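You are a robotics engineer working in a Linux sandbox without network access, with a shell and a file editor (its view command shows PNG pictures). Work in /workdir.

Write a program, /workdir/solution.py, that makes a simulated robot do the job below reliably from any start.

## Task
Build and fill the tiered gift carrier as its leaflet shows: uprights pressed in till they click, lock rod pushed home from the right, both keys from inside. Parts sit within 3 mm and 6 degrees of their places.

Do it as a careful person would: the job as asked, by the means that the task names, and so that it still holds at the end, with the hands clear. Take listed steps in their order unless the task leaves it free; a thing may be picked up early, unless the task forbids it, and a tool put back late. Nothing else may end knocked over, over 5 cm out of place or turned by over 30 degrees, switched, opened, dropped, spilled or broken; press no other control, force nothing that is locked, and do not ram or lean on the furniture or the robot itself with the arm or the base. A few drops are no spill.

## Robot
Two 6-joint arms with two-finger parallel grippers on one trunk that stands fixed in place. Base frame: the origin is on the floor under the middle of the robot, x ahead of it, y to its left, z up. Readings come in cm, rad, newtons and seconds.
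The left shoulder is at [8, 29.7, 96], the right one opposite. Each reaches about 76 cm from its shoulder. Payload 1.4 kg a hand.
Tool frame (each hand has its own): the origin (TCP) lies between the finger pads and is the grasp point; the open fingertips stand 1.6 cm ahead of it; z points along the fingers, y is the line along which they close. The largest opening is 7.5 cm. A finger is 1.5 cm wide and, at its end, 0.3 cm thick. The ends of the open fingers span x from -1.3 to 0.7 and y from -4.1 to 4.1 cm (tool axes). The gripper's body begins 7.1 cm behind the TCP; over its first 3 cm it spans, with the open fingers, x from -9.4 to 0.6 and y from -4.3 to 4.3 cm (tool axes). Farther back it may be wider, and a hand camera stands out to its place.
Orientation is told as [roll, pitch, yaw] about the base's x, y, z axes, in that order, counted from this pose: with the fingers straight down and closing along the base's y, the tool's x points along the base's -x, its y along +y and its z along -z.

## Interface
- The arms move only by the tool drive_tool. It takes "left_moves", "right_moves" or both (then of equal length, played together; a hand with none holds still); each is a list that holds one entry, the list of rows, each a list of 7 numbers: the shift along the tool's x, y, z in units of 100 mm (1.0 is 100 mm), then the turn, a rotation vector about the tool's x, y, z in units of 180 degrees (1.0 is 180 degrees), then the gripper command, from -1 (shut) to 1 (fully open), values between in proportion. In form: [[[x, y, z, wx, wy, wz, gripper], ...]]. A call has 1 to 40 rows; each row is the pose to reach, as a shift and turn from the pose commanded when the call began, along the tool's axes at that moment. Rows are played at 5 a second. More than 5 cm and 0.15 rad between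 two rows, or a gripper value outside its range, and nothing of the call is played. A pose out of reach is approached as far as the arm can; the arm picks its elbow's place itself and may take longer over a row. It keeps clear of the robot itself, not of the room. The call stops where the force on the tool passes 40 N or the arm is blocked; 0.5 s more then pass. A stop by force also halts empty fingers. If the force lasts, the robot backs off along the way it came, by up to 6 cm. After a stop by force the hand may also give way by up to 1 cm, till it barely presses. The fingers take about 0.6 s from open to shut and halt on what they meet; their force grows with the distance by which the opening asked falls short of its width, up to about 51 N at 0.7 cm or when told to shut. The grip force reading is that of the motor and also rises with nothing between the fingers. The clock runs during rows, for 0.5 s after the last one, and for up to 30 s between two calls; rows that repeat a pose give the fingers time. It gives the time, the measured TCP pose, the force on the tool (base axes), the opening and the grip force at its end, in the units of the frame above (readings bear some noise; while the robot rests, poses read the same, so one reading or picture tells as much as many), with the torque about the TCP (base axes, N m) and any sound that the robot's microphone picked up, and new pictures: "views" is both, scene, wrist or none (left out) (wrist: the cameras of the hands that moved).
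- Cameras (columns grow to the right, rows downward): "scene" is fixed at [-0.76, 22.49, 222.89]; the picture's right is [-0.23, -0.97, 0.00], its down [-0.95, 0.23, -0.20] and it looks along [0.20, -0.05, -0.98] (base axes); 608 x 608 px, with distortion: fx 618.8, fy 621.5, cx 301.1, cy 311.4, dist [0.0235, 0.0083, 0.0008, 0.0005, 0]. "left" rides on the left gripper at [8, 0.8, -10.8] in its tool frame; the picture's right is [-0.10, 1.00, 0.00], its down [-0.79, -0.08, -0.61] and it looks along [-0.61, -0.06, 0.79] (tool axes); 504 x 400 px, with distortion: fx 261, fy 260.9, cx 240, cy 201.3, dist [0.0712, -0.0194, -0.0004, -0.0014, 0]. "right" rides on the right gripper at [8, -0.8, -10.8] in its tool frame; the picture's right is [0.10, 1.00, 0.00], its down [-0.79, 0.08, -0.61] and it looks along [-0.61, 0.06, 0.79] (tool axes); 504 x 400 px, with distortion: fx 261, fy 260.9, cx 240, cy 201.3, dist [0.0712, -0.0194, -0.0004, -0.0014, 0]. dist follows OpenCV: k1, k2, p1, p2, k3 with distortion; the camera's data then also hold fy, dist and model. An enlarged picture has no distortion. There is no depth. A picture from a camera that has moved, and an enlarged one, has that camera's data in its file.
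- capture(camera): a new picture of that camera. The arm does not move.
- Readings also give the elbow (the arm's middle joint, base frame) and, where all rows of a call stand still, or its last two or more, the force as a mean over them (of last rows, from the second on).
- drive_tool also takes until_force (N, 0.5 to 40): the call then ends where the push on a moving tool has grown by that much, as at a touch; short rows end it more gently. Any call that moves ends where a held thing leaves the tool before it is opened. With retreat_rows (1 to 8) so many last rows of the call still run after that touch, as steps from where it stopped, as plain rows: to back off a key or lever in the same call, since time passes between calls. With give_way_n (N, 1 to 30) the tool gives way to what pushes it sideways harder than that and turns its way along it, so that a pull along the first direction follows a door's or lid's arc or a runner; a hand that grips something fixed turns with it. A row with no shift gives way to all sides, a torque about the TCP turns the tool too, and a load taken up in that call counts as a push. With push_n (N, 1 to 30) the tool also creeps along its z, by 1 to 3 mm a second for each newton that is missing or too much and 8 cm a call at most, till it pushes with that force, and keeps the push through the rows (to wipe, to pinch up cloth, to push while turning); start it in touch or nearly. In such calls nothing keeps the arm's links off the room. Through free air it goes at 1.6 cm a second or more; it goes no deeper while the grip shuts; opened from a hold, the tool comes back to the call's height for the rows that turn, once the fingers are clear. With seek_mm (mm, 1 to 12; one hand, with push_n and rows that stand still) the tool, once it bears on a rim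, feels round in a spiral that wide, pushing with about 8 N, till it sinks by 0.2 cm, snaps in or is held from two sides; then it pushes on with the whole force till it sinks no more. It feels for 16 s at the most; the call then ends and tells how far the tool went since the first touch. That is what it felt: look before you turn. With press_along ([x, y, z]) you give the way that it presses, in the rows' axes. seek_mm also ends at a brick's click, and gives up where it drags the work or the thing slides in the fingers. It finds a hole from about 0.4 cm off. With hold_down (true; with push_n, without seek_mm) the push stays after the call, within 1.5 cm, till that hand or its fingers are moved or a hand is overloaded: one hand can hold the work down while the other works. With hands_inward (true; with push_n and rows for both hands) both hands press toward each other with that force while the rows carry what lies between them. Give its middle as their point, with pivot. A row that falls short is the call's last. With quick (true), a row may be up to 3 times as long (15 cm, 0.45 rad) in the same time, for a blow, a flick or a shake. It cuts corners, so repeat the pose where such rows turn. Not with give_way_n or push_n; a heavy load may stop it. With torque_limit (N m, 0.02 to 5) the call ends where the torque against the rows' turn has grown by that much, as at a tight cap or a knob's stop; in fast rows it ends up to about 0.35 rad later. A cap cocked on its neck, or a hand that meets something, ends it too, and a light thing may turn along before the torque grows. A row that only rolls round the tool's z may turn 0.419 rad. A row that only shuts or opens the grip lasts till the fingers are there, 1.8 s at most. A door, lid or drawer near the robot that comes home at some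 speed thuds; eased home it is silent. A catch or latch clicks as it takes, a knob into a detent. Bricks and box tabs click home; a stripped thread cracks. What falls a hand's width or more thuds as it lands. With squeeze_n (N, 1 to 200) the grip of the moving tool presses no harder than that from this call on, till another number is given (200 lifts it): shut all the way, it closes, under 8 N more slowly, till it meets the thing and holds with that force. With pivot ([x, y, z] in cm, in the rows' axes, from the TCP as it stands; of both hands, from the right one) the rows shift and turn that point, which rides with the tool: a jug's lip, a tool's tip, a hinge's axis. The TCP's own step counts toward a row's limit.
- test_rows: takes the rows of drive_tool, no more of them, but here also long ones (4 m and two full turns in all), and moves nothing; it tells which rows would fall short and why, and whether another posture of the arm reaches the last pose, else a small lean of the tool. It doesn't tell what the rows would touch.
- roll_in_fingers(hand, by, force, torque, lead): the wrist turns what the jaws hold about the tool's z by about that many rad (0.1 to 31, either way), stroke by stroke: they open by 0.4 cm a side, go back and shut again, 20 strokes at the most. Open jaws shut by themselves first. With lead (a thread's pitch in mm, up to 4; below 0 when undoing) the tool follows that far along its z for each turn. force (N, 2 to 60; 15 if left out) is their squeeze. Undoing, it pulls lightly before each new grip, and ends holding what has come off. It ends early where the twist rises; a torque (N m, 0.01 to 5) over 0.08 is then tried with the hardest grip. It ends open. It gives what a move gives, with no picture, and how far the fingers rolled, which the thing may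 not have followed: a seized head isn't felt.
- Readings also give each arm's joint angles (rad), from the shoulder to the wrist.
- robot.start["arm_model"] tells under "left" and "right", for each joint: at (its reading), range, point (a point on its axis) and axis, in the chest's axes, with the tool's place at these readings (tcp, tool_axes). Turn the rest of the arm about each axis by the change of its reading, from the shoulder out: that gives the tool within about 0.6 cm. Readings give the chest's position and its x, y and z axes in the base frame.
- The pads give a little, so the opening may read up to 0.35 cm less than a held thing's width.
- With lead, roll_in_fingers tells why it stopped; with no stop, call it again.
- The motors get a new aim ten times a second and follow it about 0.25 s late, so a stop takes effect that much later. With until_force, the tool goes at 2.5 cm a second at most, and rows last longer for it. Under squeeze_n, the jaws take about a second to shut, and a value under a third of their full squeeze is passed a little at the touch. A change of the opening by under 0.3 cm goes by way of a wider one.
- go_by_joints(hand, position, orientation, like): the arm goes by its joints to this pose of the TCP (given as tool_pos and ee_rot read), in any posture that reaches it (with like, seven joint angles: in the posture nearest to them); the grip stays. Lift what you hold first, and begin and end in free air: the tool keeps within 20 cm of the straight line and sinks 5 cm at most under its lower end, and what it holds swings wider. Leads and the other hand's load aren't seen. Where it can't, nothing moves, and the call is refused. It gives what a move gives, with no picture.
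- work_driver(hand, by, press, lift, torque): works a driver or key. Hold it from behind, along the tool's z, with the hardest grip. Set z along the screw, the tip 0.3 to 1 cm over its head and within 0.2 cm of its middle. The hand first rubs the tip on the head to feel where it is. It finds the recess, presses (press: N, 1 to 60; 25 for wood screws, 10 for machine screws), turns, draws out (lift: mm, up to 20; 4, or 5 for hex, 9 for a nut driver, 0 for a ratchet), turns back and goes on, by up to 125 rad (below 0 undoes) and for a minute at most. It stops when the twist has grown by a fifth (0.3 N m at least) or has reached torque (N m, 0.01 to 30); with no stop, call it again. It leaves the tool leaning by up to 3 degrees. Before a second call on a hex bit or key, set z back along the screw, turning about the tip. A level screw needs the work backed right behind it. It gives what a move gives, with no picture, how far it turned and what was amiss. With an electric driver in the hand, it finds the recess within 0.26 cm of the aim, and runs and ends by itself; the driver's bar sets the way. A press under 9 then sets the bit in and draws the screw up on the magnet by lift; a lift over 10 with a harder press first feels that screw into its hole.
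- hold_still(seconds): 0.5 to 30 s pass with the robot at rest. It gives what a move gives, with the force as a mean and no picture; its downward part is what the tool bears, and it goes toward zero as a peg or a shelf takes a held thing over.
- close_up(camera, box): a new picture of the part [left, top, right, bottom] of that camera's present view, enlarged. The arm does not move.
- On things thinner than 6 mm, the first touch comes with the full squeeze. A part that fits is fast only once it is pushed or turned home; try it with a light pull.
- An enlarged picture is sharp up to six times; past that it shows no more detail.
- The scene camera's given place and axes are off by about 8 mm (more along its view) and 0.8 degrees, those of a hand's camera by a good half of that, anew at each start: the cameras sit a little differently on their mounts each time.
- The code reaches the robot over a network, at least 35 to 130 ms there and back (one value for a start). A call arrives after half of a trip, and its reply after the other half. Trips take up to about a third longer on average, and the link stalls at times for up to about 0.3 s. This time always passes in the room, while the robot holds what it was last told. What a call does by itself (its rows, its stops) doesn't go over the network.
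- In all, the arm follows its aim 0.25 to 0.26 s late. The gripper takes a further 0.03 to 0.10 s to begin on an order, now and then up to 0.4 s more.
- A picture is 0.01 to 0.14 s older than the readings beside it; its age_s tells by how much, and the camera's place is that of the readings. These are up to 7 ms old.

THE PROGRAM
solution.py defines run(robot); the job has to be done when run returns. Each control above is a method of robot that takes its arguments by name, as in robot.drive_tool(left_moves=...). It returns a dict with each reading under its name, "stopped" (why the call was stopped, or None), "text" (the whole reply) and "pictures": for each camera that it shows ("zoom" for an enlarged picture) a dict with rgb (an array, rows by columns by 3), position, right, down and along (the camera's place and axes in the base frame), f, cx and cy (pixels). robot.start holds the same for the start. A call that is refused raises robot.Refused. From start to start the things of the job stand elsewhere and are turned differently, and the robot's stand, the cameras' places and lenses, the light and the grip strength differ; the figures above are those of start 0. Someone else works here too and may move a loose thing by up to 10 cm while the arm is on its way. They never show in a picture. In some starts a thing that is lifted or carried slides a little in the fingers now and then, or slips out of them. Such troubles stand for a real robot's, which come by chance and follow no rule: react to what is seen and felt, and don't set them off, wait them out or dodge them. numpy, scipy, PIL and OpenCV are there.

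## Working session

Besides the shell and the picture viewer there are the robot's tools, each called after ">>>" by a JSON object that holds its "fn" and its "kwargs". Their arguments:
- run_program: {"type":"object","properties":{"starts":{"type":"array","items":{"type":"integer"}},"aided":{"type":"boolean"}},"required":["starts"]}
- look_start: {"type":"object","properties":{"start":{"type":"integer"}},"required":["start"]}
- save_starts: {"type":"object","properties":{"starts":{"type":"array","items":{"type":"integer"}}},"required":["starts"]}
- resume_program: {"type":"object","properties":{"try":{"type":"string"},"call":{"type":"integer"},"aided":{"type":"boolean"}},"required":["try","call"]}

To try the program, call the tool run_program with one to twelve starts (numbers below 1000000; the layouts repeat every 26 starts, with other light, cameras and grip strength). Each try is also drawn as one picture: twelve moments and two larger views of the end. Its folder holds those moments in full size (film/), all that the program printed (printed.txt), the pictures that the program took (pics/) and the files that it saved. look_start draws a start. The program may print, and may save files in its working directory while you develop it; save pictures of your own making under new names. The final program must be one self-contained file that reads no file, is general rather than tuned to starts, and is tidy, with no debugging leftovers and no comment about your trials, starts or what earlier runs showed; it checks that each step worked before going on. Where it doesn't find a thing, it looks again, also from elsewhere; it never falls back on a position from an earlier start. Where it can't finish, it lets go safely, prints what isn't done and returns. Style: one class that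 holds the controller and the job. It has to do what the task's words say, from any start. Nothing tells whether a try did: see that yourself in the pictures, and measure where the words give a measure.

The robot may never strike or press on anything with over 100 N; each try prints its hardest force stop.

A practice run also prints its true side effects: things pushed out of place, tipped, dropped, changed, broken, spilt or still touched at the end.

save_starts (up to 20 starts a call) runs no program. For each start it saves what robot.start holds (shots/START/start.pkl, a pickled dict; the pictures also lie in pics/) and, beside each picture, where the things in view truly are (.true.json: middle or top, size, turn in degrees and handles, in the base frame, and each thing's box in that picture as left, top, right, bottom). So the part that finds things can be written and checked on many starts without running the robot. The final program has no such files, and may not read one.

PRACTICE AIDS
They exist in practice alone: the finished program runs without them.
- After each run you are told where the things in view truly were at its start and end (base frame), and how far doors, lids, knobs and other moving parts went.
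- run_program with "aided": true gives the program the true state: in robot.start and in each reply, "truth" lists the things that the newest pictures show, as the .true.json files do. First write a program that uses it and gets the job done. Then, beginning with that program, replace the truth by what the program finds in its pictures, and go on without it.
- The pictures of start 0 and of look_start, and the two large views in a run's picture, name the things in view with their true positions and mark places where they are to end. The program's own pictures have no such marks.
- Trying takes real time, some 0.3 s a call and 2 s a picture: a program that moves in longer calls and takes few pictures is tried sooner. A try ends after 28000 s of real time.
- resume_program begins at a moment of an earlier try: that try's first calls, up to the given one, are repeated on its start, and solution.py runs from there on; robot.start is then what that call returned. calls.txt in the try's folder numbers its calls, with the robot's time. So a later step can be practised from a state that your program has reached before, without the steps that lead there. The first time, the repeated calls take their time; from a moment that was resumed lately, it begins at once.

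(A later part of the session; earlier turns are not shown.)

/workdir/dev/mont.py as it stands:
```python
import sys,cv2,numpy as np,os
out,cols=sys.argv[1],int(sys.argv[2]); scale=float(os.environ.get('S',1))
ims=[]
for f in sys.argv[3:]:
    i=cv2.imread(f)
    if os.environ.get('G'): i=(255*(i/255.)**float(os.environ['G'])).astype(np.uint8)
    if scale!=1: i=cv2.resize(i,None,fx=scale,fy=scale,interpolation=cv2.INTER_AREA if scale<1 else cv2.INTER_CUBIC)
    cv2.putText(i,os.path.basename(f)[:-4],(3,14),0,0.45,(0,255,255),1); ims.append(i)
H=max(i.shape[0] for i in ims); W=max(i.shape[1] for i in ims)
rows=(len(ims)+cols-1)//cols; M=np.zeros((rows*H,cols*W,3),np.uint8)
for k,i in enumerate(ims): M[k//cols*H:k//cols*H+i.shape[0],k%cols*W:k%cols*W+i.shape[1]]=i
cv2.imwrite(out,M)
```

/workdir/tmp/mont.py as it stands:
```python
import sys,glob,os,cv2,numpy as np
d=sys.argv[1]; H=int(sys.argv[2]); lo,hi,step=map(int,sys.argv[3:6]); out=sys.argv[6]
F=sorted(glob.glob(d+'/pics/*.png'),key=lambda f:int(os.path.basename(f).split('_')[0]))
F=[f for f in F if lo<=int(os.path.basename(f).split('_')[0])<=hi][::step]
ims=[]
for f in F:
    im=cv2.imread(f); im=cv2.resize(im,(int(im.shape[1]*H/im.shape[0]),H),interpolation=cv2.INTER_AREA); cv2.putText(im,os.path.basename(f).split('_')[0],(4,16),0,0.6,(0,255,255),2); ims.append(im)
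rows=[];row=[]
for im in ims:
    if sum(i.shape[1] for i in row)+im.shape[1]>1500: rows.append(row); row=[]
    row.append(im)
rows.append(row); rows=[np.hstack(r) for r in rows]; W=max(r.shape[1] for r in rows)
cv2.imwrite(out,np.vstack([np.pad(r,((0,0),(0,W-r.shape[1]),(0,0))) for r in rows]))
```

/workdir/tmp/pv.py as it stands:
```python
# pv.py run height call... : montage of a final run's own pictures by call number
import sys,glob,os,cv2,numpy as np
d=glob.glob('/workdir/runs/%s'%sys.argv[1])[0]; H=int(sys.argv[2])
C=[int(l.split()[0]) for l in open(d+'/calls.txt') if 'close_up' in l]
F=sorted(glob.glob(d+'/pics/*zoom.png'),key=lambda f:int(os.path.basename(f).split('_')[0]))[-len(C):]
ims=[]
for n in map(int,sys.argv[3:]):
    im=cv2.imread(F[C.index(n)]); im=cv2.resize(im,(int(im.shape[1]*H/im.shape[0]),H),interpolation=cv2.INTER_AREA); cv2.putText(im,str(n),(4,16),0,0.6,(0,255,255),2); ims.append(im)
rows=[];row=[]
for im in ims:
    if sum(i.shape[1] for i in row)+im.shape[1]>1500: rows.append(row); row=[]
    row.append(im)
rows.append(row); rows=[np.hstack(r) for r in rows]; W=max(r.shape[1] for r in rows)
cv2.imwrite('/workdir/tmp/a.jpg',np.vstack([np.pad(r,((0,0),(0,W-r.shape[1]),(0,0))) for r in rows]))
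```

View /workdir/tmp/a281.jpg

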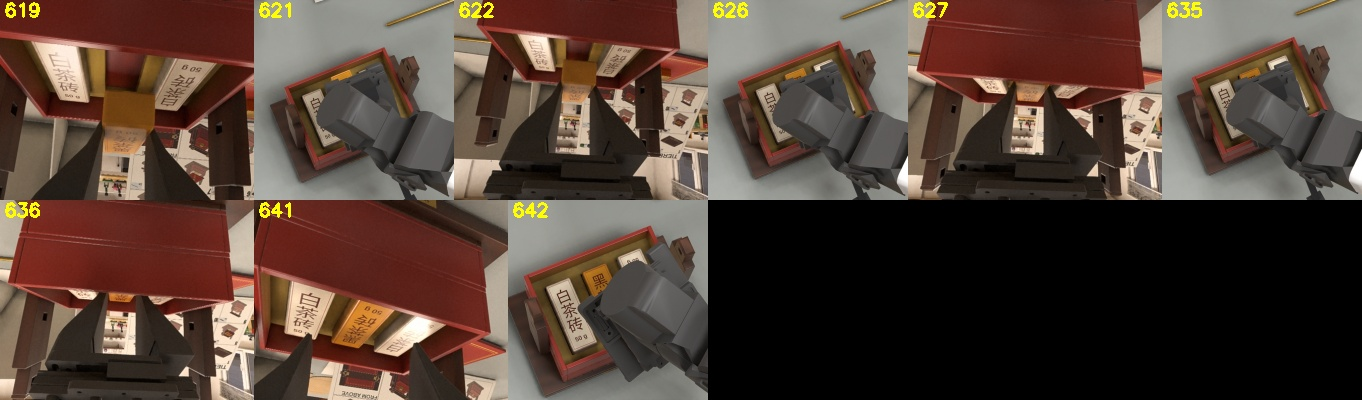

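View /workdir/tmp/a263.jpg

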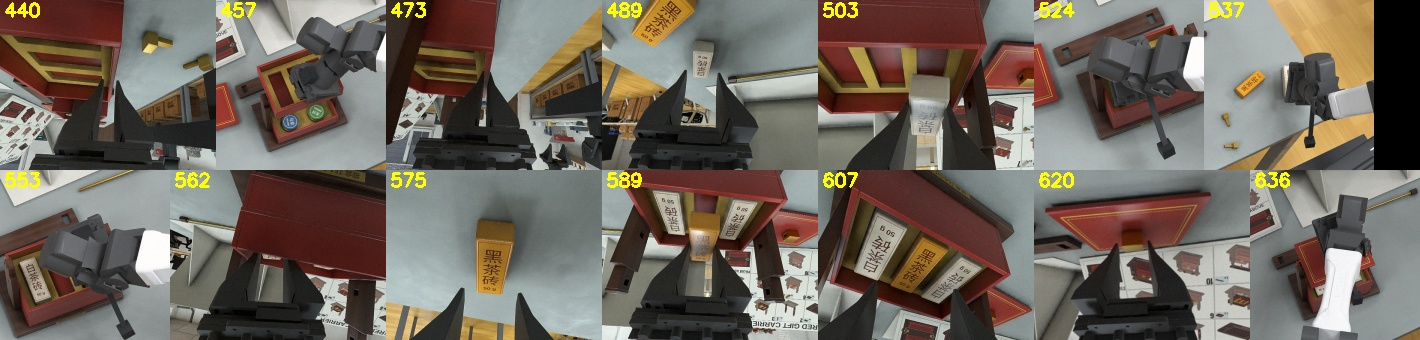

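```bash
cd /workdir; for s in 256 260 261 263 266; do ls runs/052_start$s/pics/*.png | tail -1; done; python3 tmp/mont.py runs/052_start263 170 360 440 2 tmp/t263.jpg;  python3 tmp/mont.py runs/052_start264 170 1 150 3 tmp/f264.jpg; sed -n 1,170p runs/052_start264/calls.txt | awk '{printf "%s:%s:%s ", $1,$2,substr($4,1,5)}'; echo; grep -n "def " solution.py | sed -n 1,200p | awk -F'def ' '{printf "%s | ", $2}' | sed 's/(self[^|]*//g' | fold -w 200
```

```text
runs/052_start256/pics/921_zoom.png
runs/052_start260/pics/995_zoom.png
runs/052_start261/pics/962_zoom.png
runs/052_start263/pics/915_zoom.png
runs/052_start266/pics/931_zoom.png
1:0.6:close 2:0.9:close 3:6.7:drive 4:11.3:drive 5:15.9:drive 6:19.1:drive 7:24.1:drive 8:28.7:drive 9:30.8:drive 10:30.9:close 11:31.0:close 12:31.2:close 13:61.0:drive 14:64.8:drive 15:64.9:close 16:70.9:drive 17:71.1:close 18:78.1:drive 19:82.7:drive 20:85.3:drive 21:90.4:drive 22:94.2:drive 23:94.3:close 24:100.5:drive 25:100.7:close 26:107.7:drive 27:112.3:drive 28:115.0:drive 29:120.5:drive 30:125.1:drive 31:127.1:drive 32:127.2:close 33:134.1:drive 34:135.9:drive 35:136.0:close 36:141.2:drive 37:146.6:drive 38:150.7:drive 39:150.8:close 40:150.9:close 41:154.0:close 42:155.5:drive 43:155.6:close 44:157.0:drive 45:158.0:drive 46:159.5:drive 47:169.4:drive 48:174.0:drive 49:178.7:drive 50:182.3:drive 51:182.4:close 52:182.9:close 53:183.3:close 54:183.5:close 55:183.6:close 56:191.1:drive 57:197.7:drive 58:202.3:drive 59:207.0:drive 60:207.2:close 61:207.3:close 62:207.9:close 63:209.2:drive 64:209.4:close 65:210.5:drive 66:211.5:drive 67:212.3:drive 68:213.4:drive 69:214.9:drive 70:215.0:close 71:223.0:drive 72:225.3:drive 73:225.4:close 74:226.1:close 75:226.6:close 76:227.8:drive 77:227.9:close 78:228.2:close 79:229.7:drive 80:230.5:drive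 81:231.3:drive 82:232.6:drive 83:233.8:drive 84:235.0:drive 85:236.0:drive 86:237.7:drive 87:237.8:close 88:238.6:close 89:244.4:drive 90:249.0:drive 91:250.1:drive 92:256.3:drive 93:260.9:drive 94:263.5:drive 95:263.6:close 96:265.0:close 97:266.8:drive 98:266.9:close 99:268.4:drive 100:269.7:drive 101:270.6:drive 102:271.4:drive 103:272.2:drive 104:273.1:drive 105:273.9:drive 106:274.7:drive 107:275.6:drive 108:276.4:drive 109:277.2:drive 110:278.3:drive 111:279.7:drive 112:279.8:close 113:287.4:drive 114:290.8:drive 115:290.9:close 116:291.6:close 117:292.2:close 118:293.3:drive 119:293.4:close 120:294.0:close 121:295.1:drive 122:296.0:drive 123:296.8:drive 124:298.0:drive 125:299.3:drive 126:300.5:drive 127:301.5:drive 128:303.2:drive 129:303.3:close 130:304.0:close 131:309.4:drive 132:314.1:drive 133:314.9:drive 134:315.9:drive 135:321.0:drive 136:325.4:drive 137:325.5:close 138:325.7:close 139:327.3:close 140:328.9:drive 141:329.1:close 142:330.8:drive 143:331.6:drive 144:332.4:drive 145:333.2:drive 146:334.1:drive 147:335.1:drive 148:336.6:drive 149:336.7:close 150:345.8:drive 151:348.7:drive 152:348.8:close 153:349.8:drive 154:349.9:close 155:350.3:close 156:351.2:drive 157:352.1:drive 158:352.9:drive 159:353.0:close 160:353.4:close 161:354.3:drive 162:355.1:drive 163:355.9:drive 164:360.6:drive 165:361.6:drive 166:362.6:drive 167:362.8:close 168:363.1:close 169:364.5:drive 170:365.4:drive 
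turn(vector): | turn_of(matrix): | pose(position=(0, 0, 0), rotation=None): | flat(x, y, z, yaw=0.0): | yaw_of(frame): | inverse(frame): | apply(frame, points): | shifted(frame, shift): | blend(first,
 second, share): | apart(first, second): | screw(twist): | carried(frame): | freedom(frame, shifts, turns): | among(thing, others): | unit(vector): | corners(low, high): | planes_of(points): | box_edg
es(low, high, leave=()): | outline(points, normal): | rectangle(centre, u, v, normal): | ring(centre, axis, radius, sides=32): | drum_edges(start, end, radius, rims=True, end_radius=None): | drum(star
t, end, radius): | skin_of(solid, spacing): | gap_to(points, bodies, limit=2.5): | skins(bodies): | gap_between(movers, bodies): | make_shape(solids, edges, spacing=0.35, grain=1.0, clarity=1.0, label
=None): | frame_solids(bottom, top): | base_shape(): | tray_shape(hollows): | round_tray_shape(): | slotted_tray_shape(): | lid_shape(): | upright_shape(): | bar_shape(): | key_shape(): | rod_shape():
 | tin_shape(): | finger_shape(): | jaw_shape(side): | placed(points): | palm_shape(): | forearm_shape(): | wrist_shape(): | block(low, high, grain=3.0): | resting(points, rotation): | grips_of(rest, 
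holds, tilts=TILTS, steep=0.0): | flips_of(shape, holds): | leaned(tools, widths, lean): | make_kind(shape, colours, holds, turns=2, axis=Z, rotation=np.eye(3), squeeze=200, tilts=TILTS, steep=0.0, le
ans=(), | rest_of(kind, frame): | all_kinds(): | camera_frame(picture): | lens_of(picture): | make_view(picture, frame): | project(view, points): | in_picture(view, points, margin=3): | pixel_rates(vi
ew, points): | hidden(eye, points, bodies): | visible_edges(view, bodies, others, margin=3): | edge_maps(view, blur): | edge_steps(view, edges, reach): | search(view, bodies, twists, others): | leader
s(swarm, blur, number, gap): | settle(view, posed, twists, others, values, heeded): | fit(view, posed, twists, others=(), least=0.0): | middles(values): | fit_alone(view, shape, frame, twists, others=
()): | chain(arm, angles): | make_arm(model, chest): | joint_angles(arm, tools): | swerved(arm, angles, shift): | within_reach(arm, tool): | joint_room(arm, tools): | cramp(room): | error_twists(arm, 
angles): | bends(arm, angles, point, force): | tool_reading(reply, name): | cells(points): | from_above(view, image, height): | paint(image, view, points): | colour_map(view, height, farthest, bodies)
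: | stencils(shape, frame, sight): | print_shown(view, shape, frame, others): | by_edges(view, shape, frame, others): | credit(view, wanted, shape, frame, others): | sightings(view, colours, kind, res
t, names, height, others): | leaflet(): | add(name, kind, place, path, support=None, colours=None, holes=()): | lowered(*heights): | __init__| allot| forget| add_node| add_camera| add_hand| add_part| 
pose_of| middle| rates_of| loosen| distrust| pin| attach| note| reading_for| height| bodies| gripper| arm_bodies| posture| robot_bodies| other| call| play| aim_at| glide| check_lead| strain| ease| set
_jaws| close_in| feel| obstacles| free_gaps| path_gaps| detours| route| lengths(way): | along(way, shares): | effort(way): | want(way, spacing): | travel| park| cost(tool): | picture| screens| haze_ra
tes| see| posed(values): | known| agreement| family| unsettle| reconsider| study| look| blur| sight_jaws| standing_at| admit| colours_in| find| lay| make_leg| check| grip_costs| best_of| cheapest| pla
ces| stages| pick_leg| stage_leg| upset| righting| plan| foresight| keeps_apart| vantage| fence| site| suits| choose| lost| around| review| overview| scan| close_view| guesses| identify| search_table|
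 search_carrier| survey| reach_for| take| holds| check_grip| check_load| withdraw| worth(way): | let_go| drop_off| set_down| put_away| recover| tool_for| wiggle| advance| 
```

```bash
cd /workdir; python3 tmp/pv.py 052_start264 210 60 61 64 70 73 74 77 78 87 88 95 96 98 112 115 116 119 120 129 130 && cp tmp/a.jpg tmp/f264.jpg; sed -n '/def feel/,/def obstacles/p' solution.py | head -50; grep -n "stopped" solution.py
```

```text
    def feel(self, hand, tool, way, press, reach):
        """Go on along the line through a pose till the command leads by `press`, or to `reach` beyond that pose."""
        for _ in range(12):
            gone = (self.pose_of(hand)[:3, 3] - tool[:3, 3]) @ way
            if (hand.aim[:3, 3] - hand.reading[:3, 3]) @ way > press or gone > reach:
                break
            self.glide(hand, shifted(tool, way * (gone + 0.35)), 0.8)

    def obstacles(self, hand, leave=None):
1121:            if reply['stopped'] or 'out of reach' in reply['text']:
1123:                raise Setback(reply['stopped'] or 'the arm does not reach')
```

View /workdir/tmp/t263.jpg

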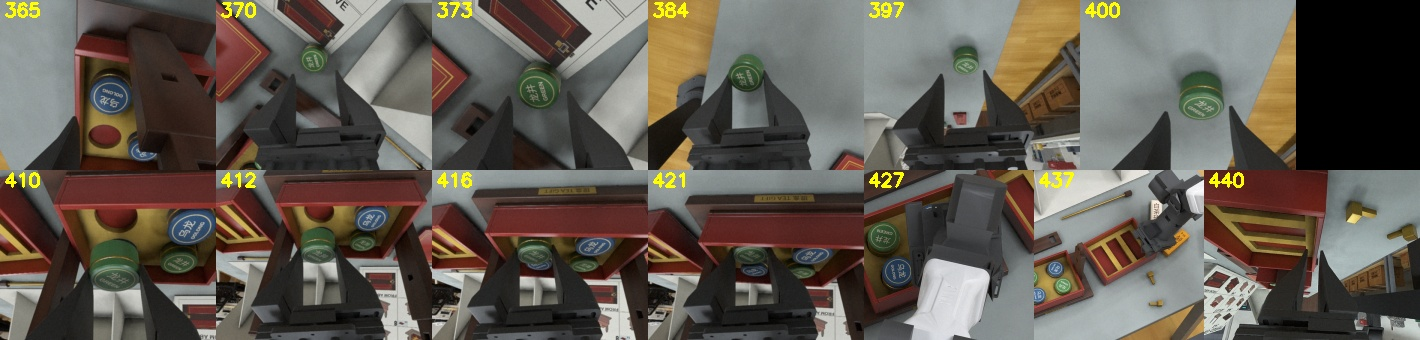

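```bash
cd /workdir; cat > tmp/tins.py <<'E'
import glob,os,cv2,numpy as np
rows=[]
for s in (256,260,261,263,266):
    F=sorted(glob.glob('runs/052_start%d/pics/*zoom.png'%s),key=lambda f:int(os.path.basename(f).split('_')[0]))
    keep=[]
    for f in F:
        n=int(os.path.basename(f).split('_')[0])
        if not 250<n<620: continue
        im=cv2.imread(f); h=cv2.cvtColor(cv2.GaussianBlur(im,(0,0),2),cv2.COLOR_BGR2HSV)
        cnt=0
        for lo,hi in ((45,80),(98,120)):
            m=((h[...,0]>=lo)&(h[...,0]<=hi)&(h[...,1]>90)&(h[...,2]>35)).astype(np.uint8)
            m=cv2.morphologyEx(m,cv2.MORPH_CLOSE,np.ones((9,9),np.uint8))
            k,_,st,_=cv2.connectedComponentsWithStats(m)
            cnt+=min(2,sum(st[1:,4]>im.shape[0]*im.shape[1]*0.0012))
        if cnt==4: keep.append((n,im))
    ims=[]
    for n,im in keep[-5:]:
        im=cv2.resize(im,(int(im.shape[1]*230/im.shape[0]),230),interpolation=cv2.INTER_AREA); cv2.putText(im,'%d/%d'%(s,n),(4,16),0,0.6,(0,255,255),2); ims.append(im)
    if ims: rows.append(np.hstack(ims))
W=max(r.shape[1] for r in rows)
cv2.imwrite('tmp/tins.jpg',np.vstack([np.pad(r,((0,0),(0,W-r.shape[1]),(0,0))) for r in rows]))
E
python3 tmp/tins.py
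```

```text
(no output)
```

View /workdir/tmp/f264.jpg

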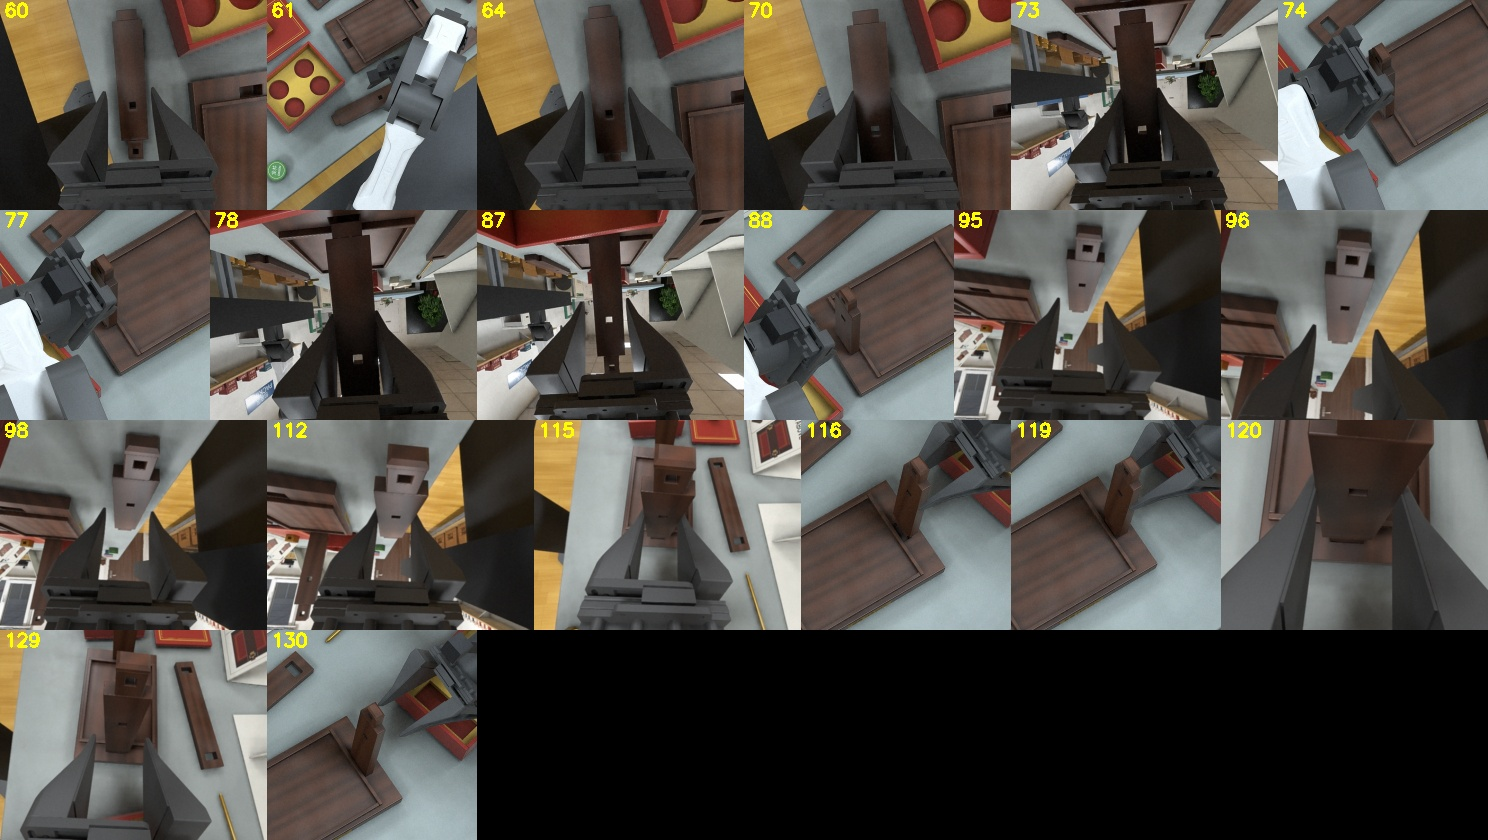

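View /workdir/tmp/tins.jpg

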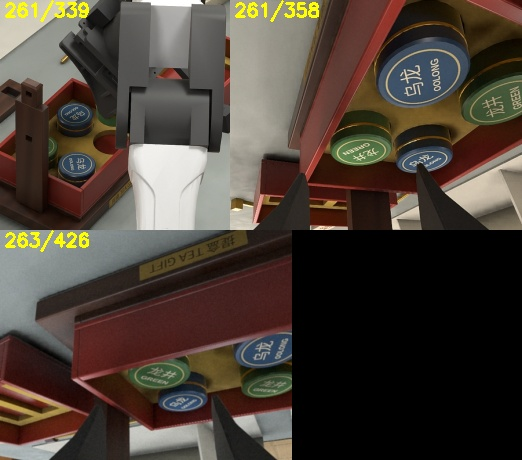

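```bash
cd /workdir; python3 tmp/pv.py 052_start264 330 39 40 41 43 51 52 53 54 55 && cp tmp/a.jpg tmp/f264b.jpg
```

```text
(no output)
```

```bash
cd /workdir; sed -i 's/(256,260,261,263,266)/(256,260,266)/; s/if cnt==4/if cnt>=3/; s/h\[...,1\]>90/h[...,1]>70/; s/((45,80),(98,120))/((38,88),(95,125))/; s/keep\[-5:\]/keep[-6:]/' tmp/tins.py; python3 tmp/tins.py
```

```text
(no output)
```

View /workdir/tmp/f264b.jpg

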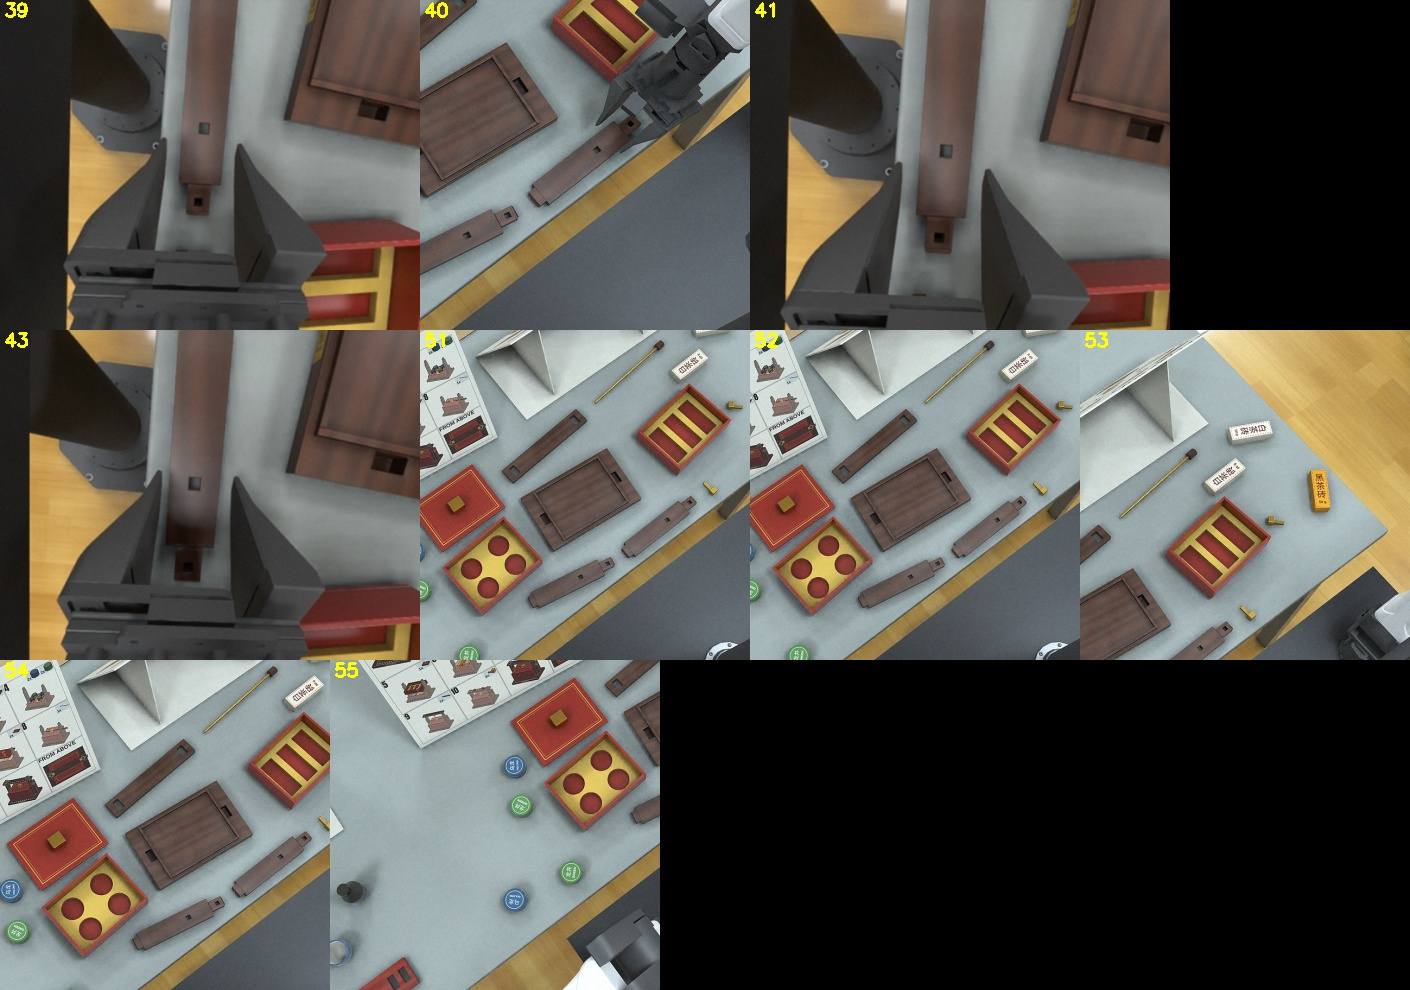

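View /workdir/tmp/tins.jpg

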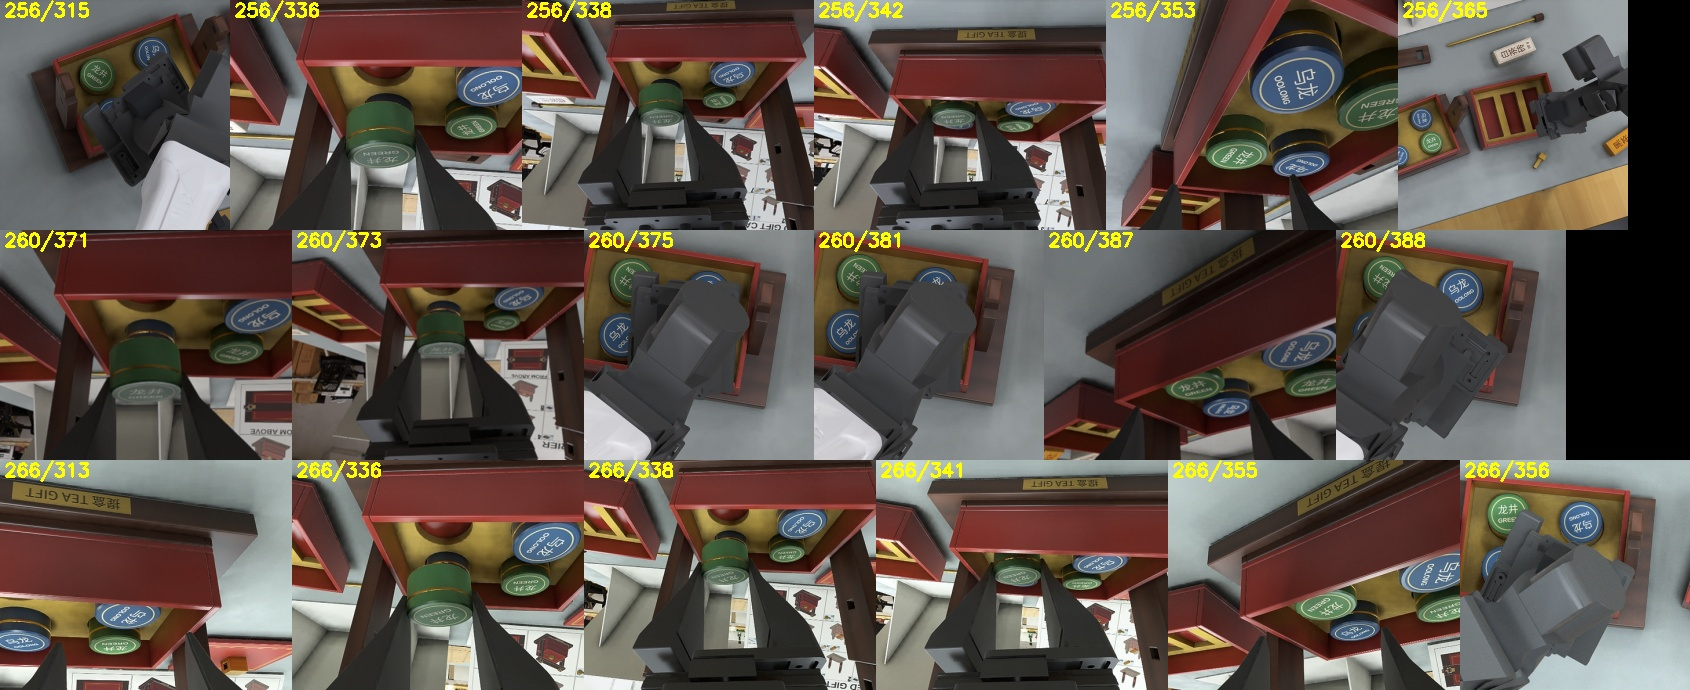

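```bash
cd /workdir; cmp solution.py runs/052_start281/solution.py && echo "identical to the tried version"; python3 -m py_compile solution.py && echo compiles; grep -n -i -E "open\(|pickle|imwrite|imread|np\.load|truth|TODO|debug" solution.py; grep -c "^class " solution.py; grep -n "^class \|^def run" solution.py
```

```text
identical to the tried version
compiles
2
947:class Setback(Exception):
951:class CarrierBuilder:
2336:def run(robot):
```

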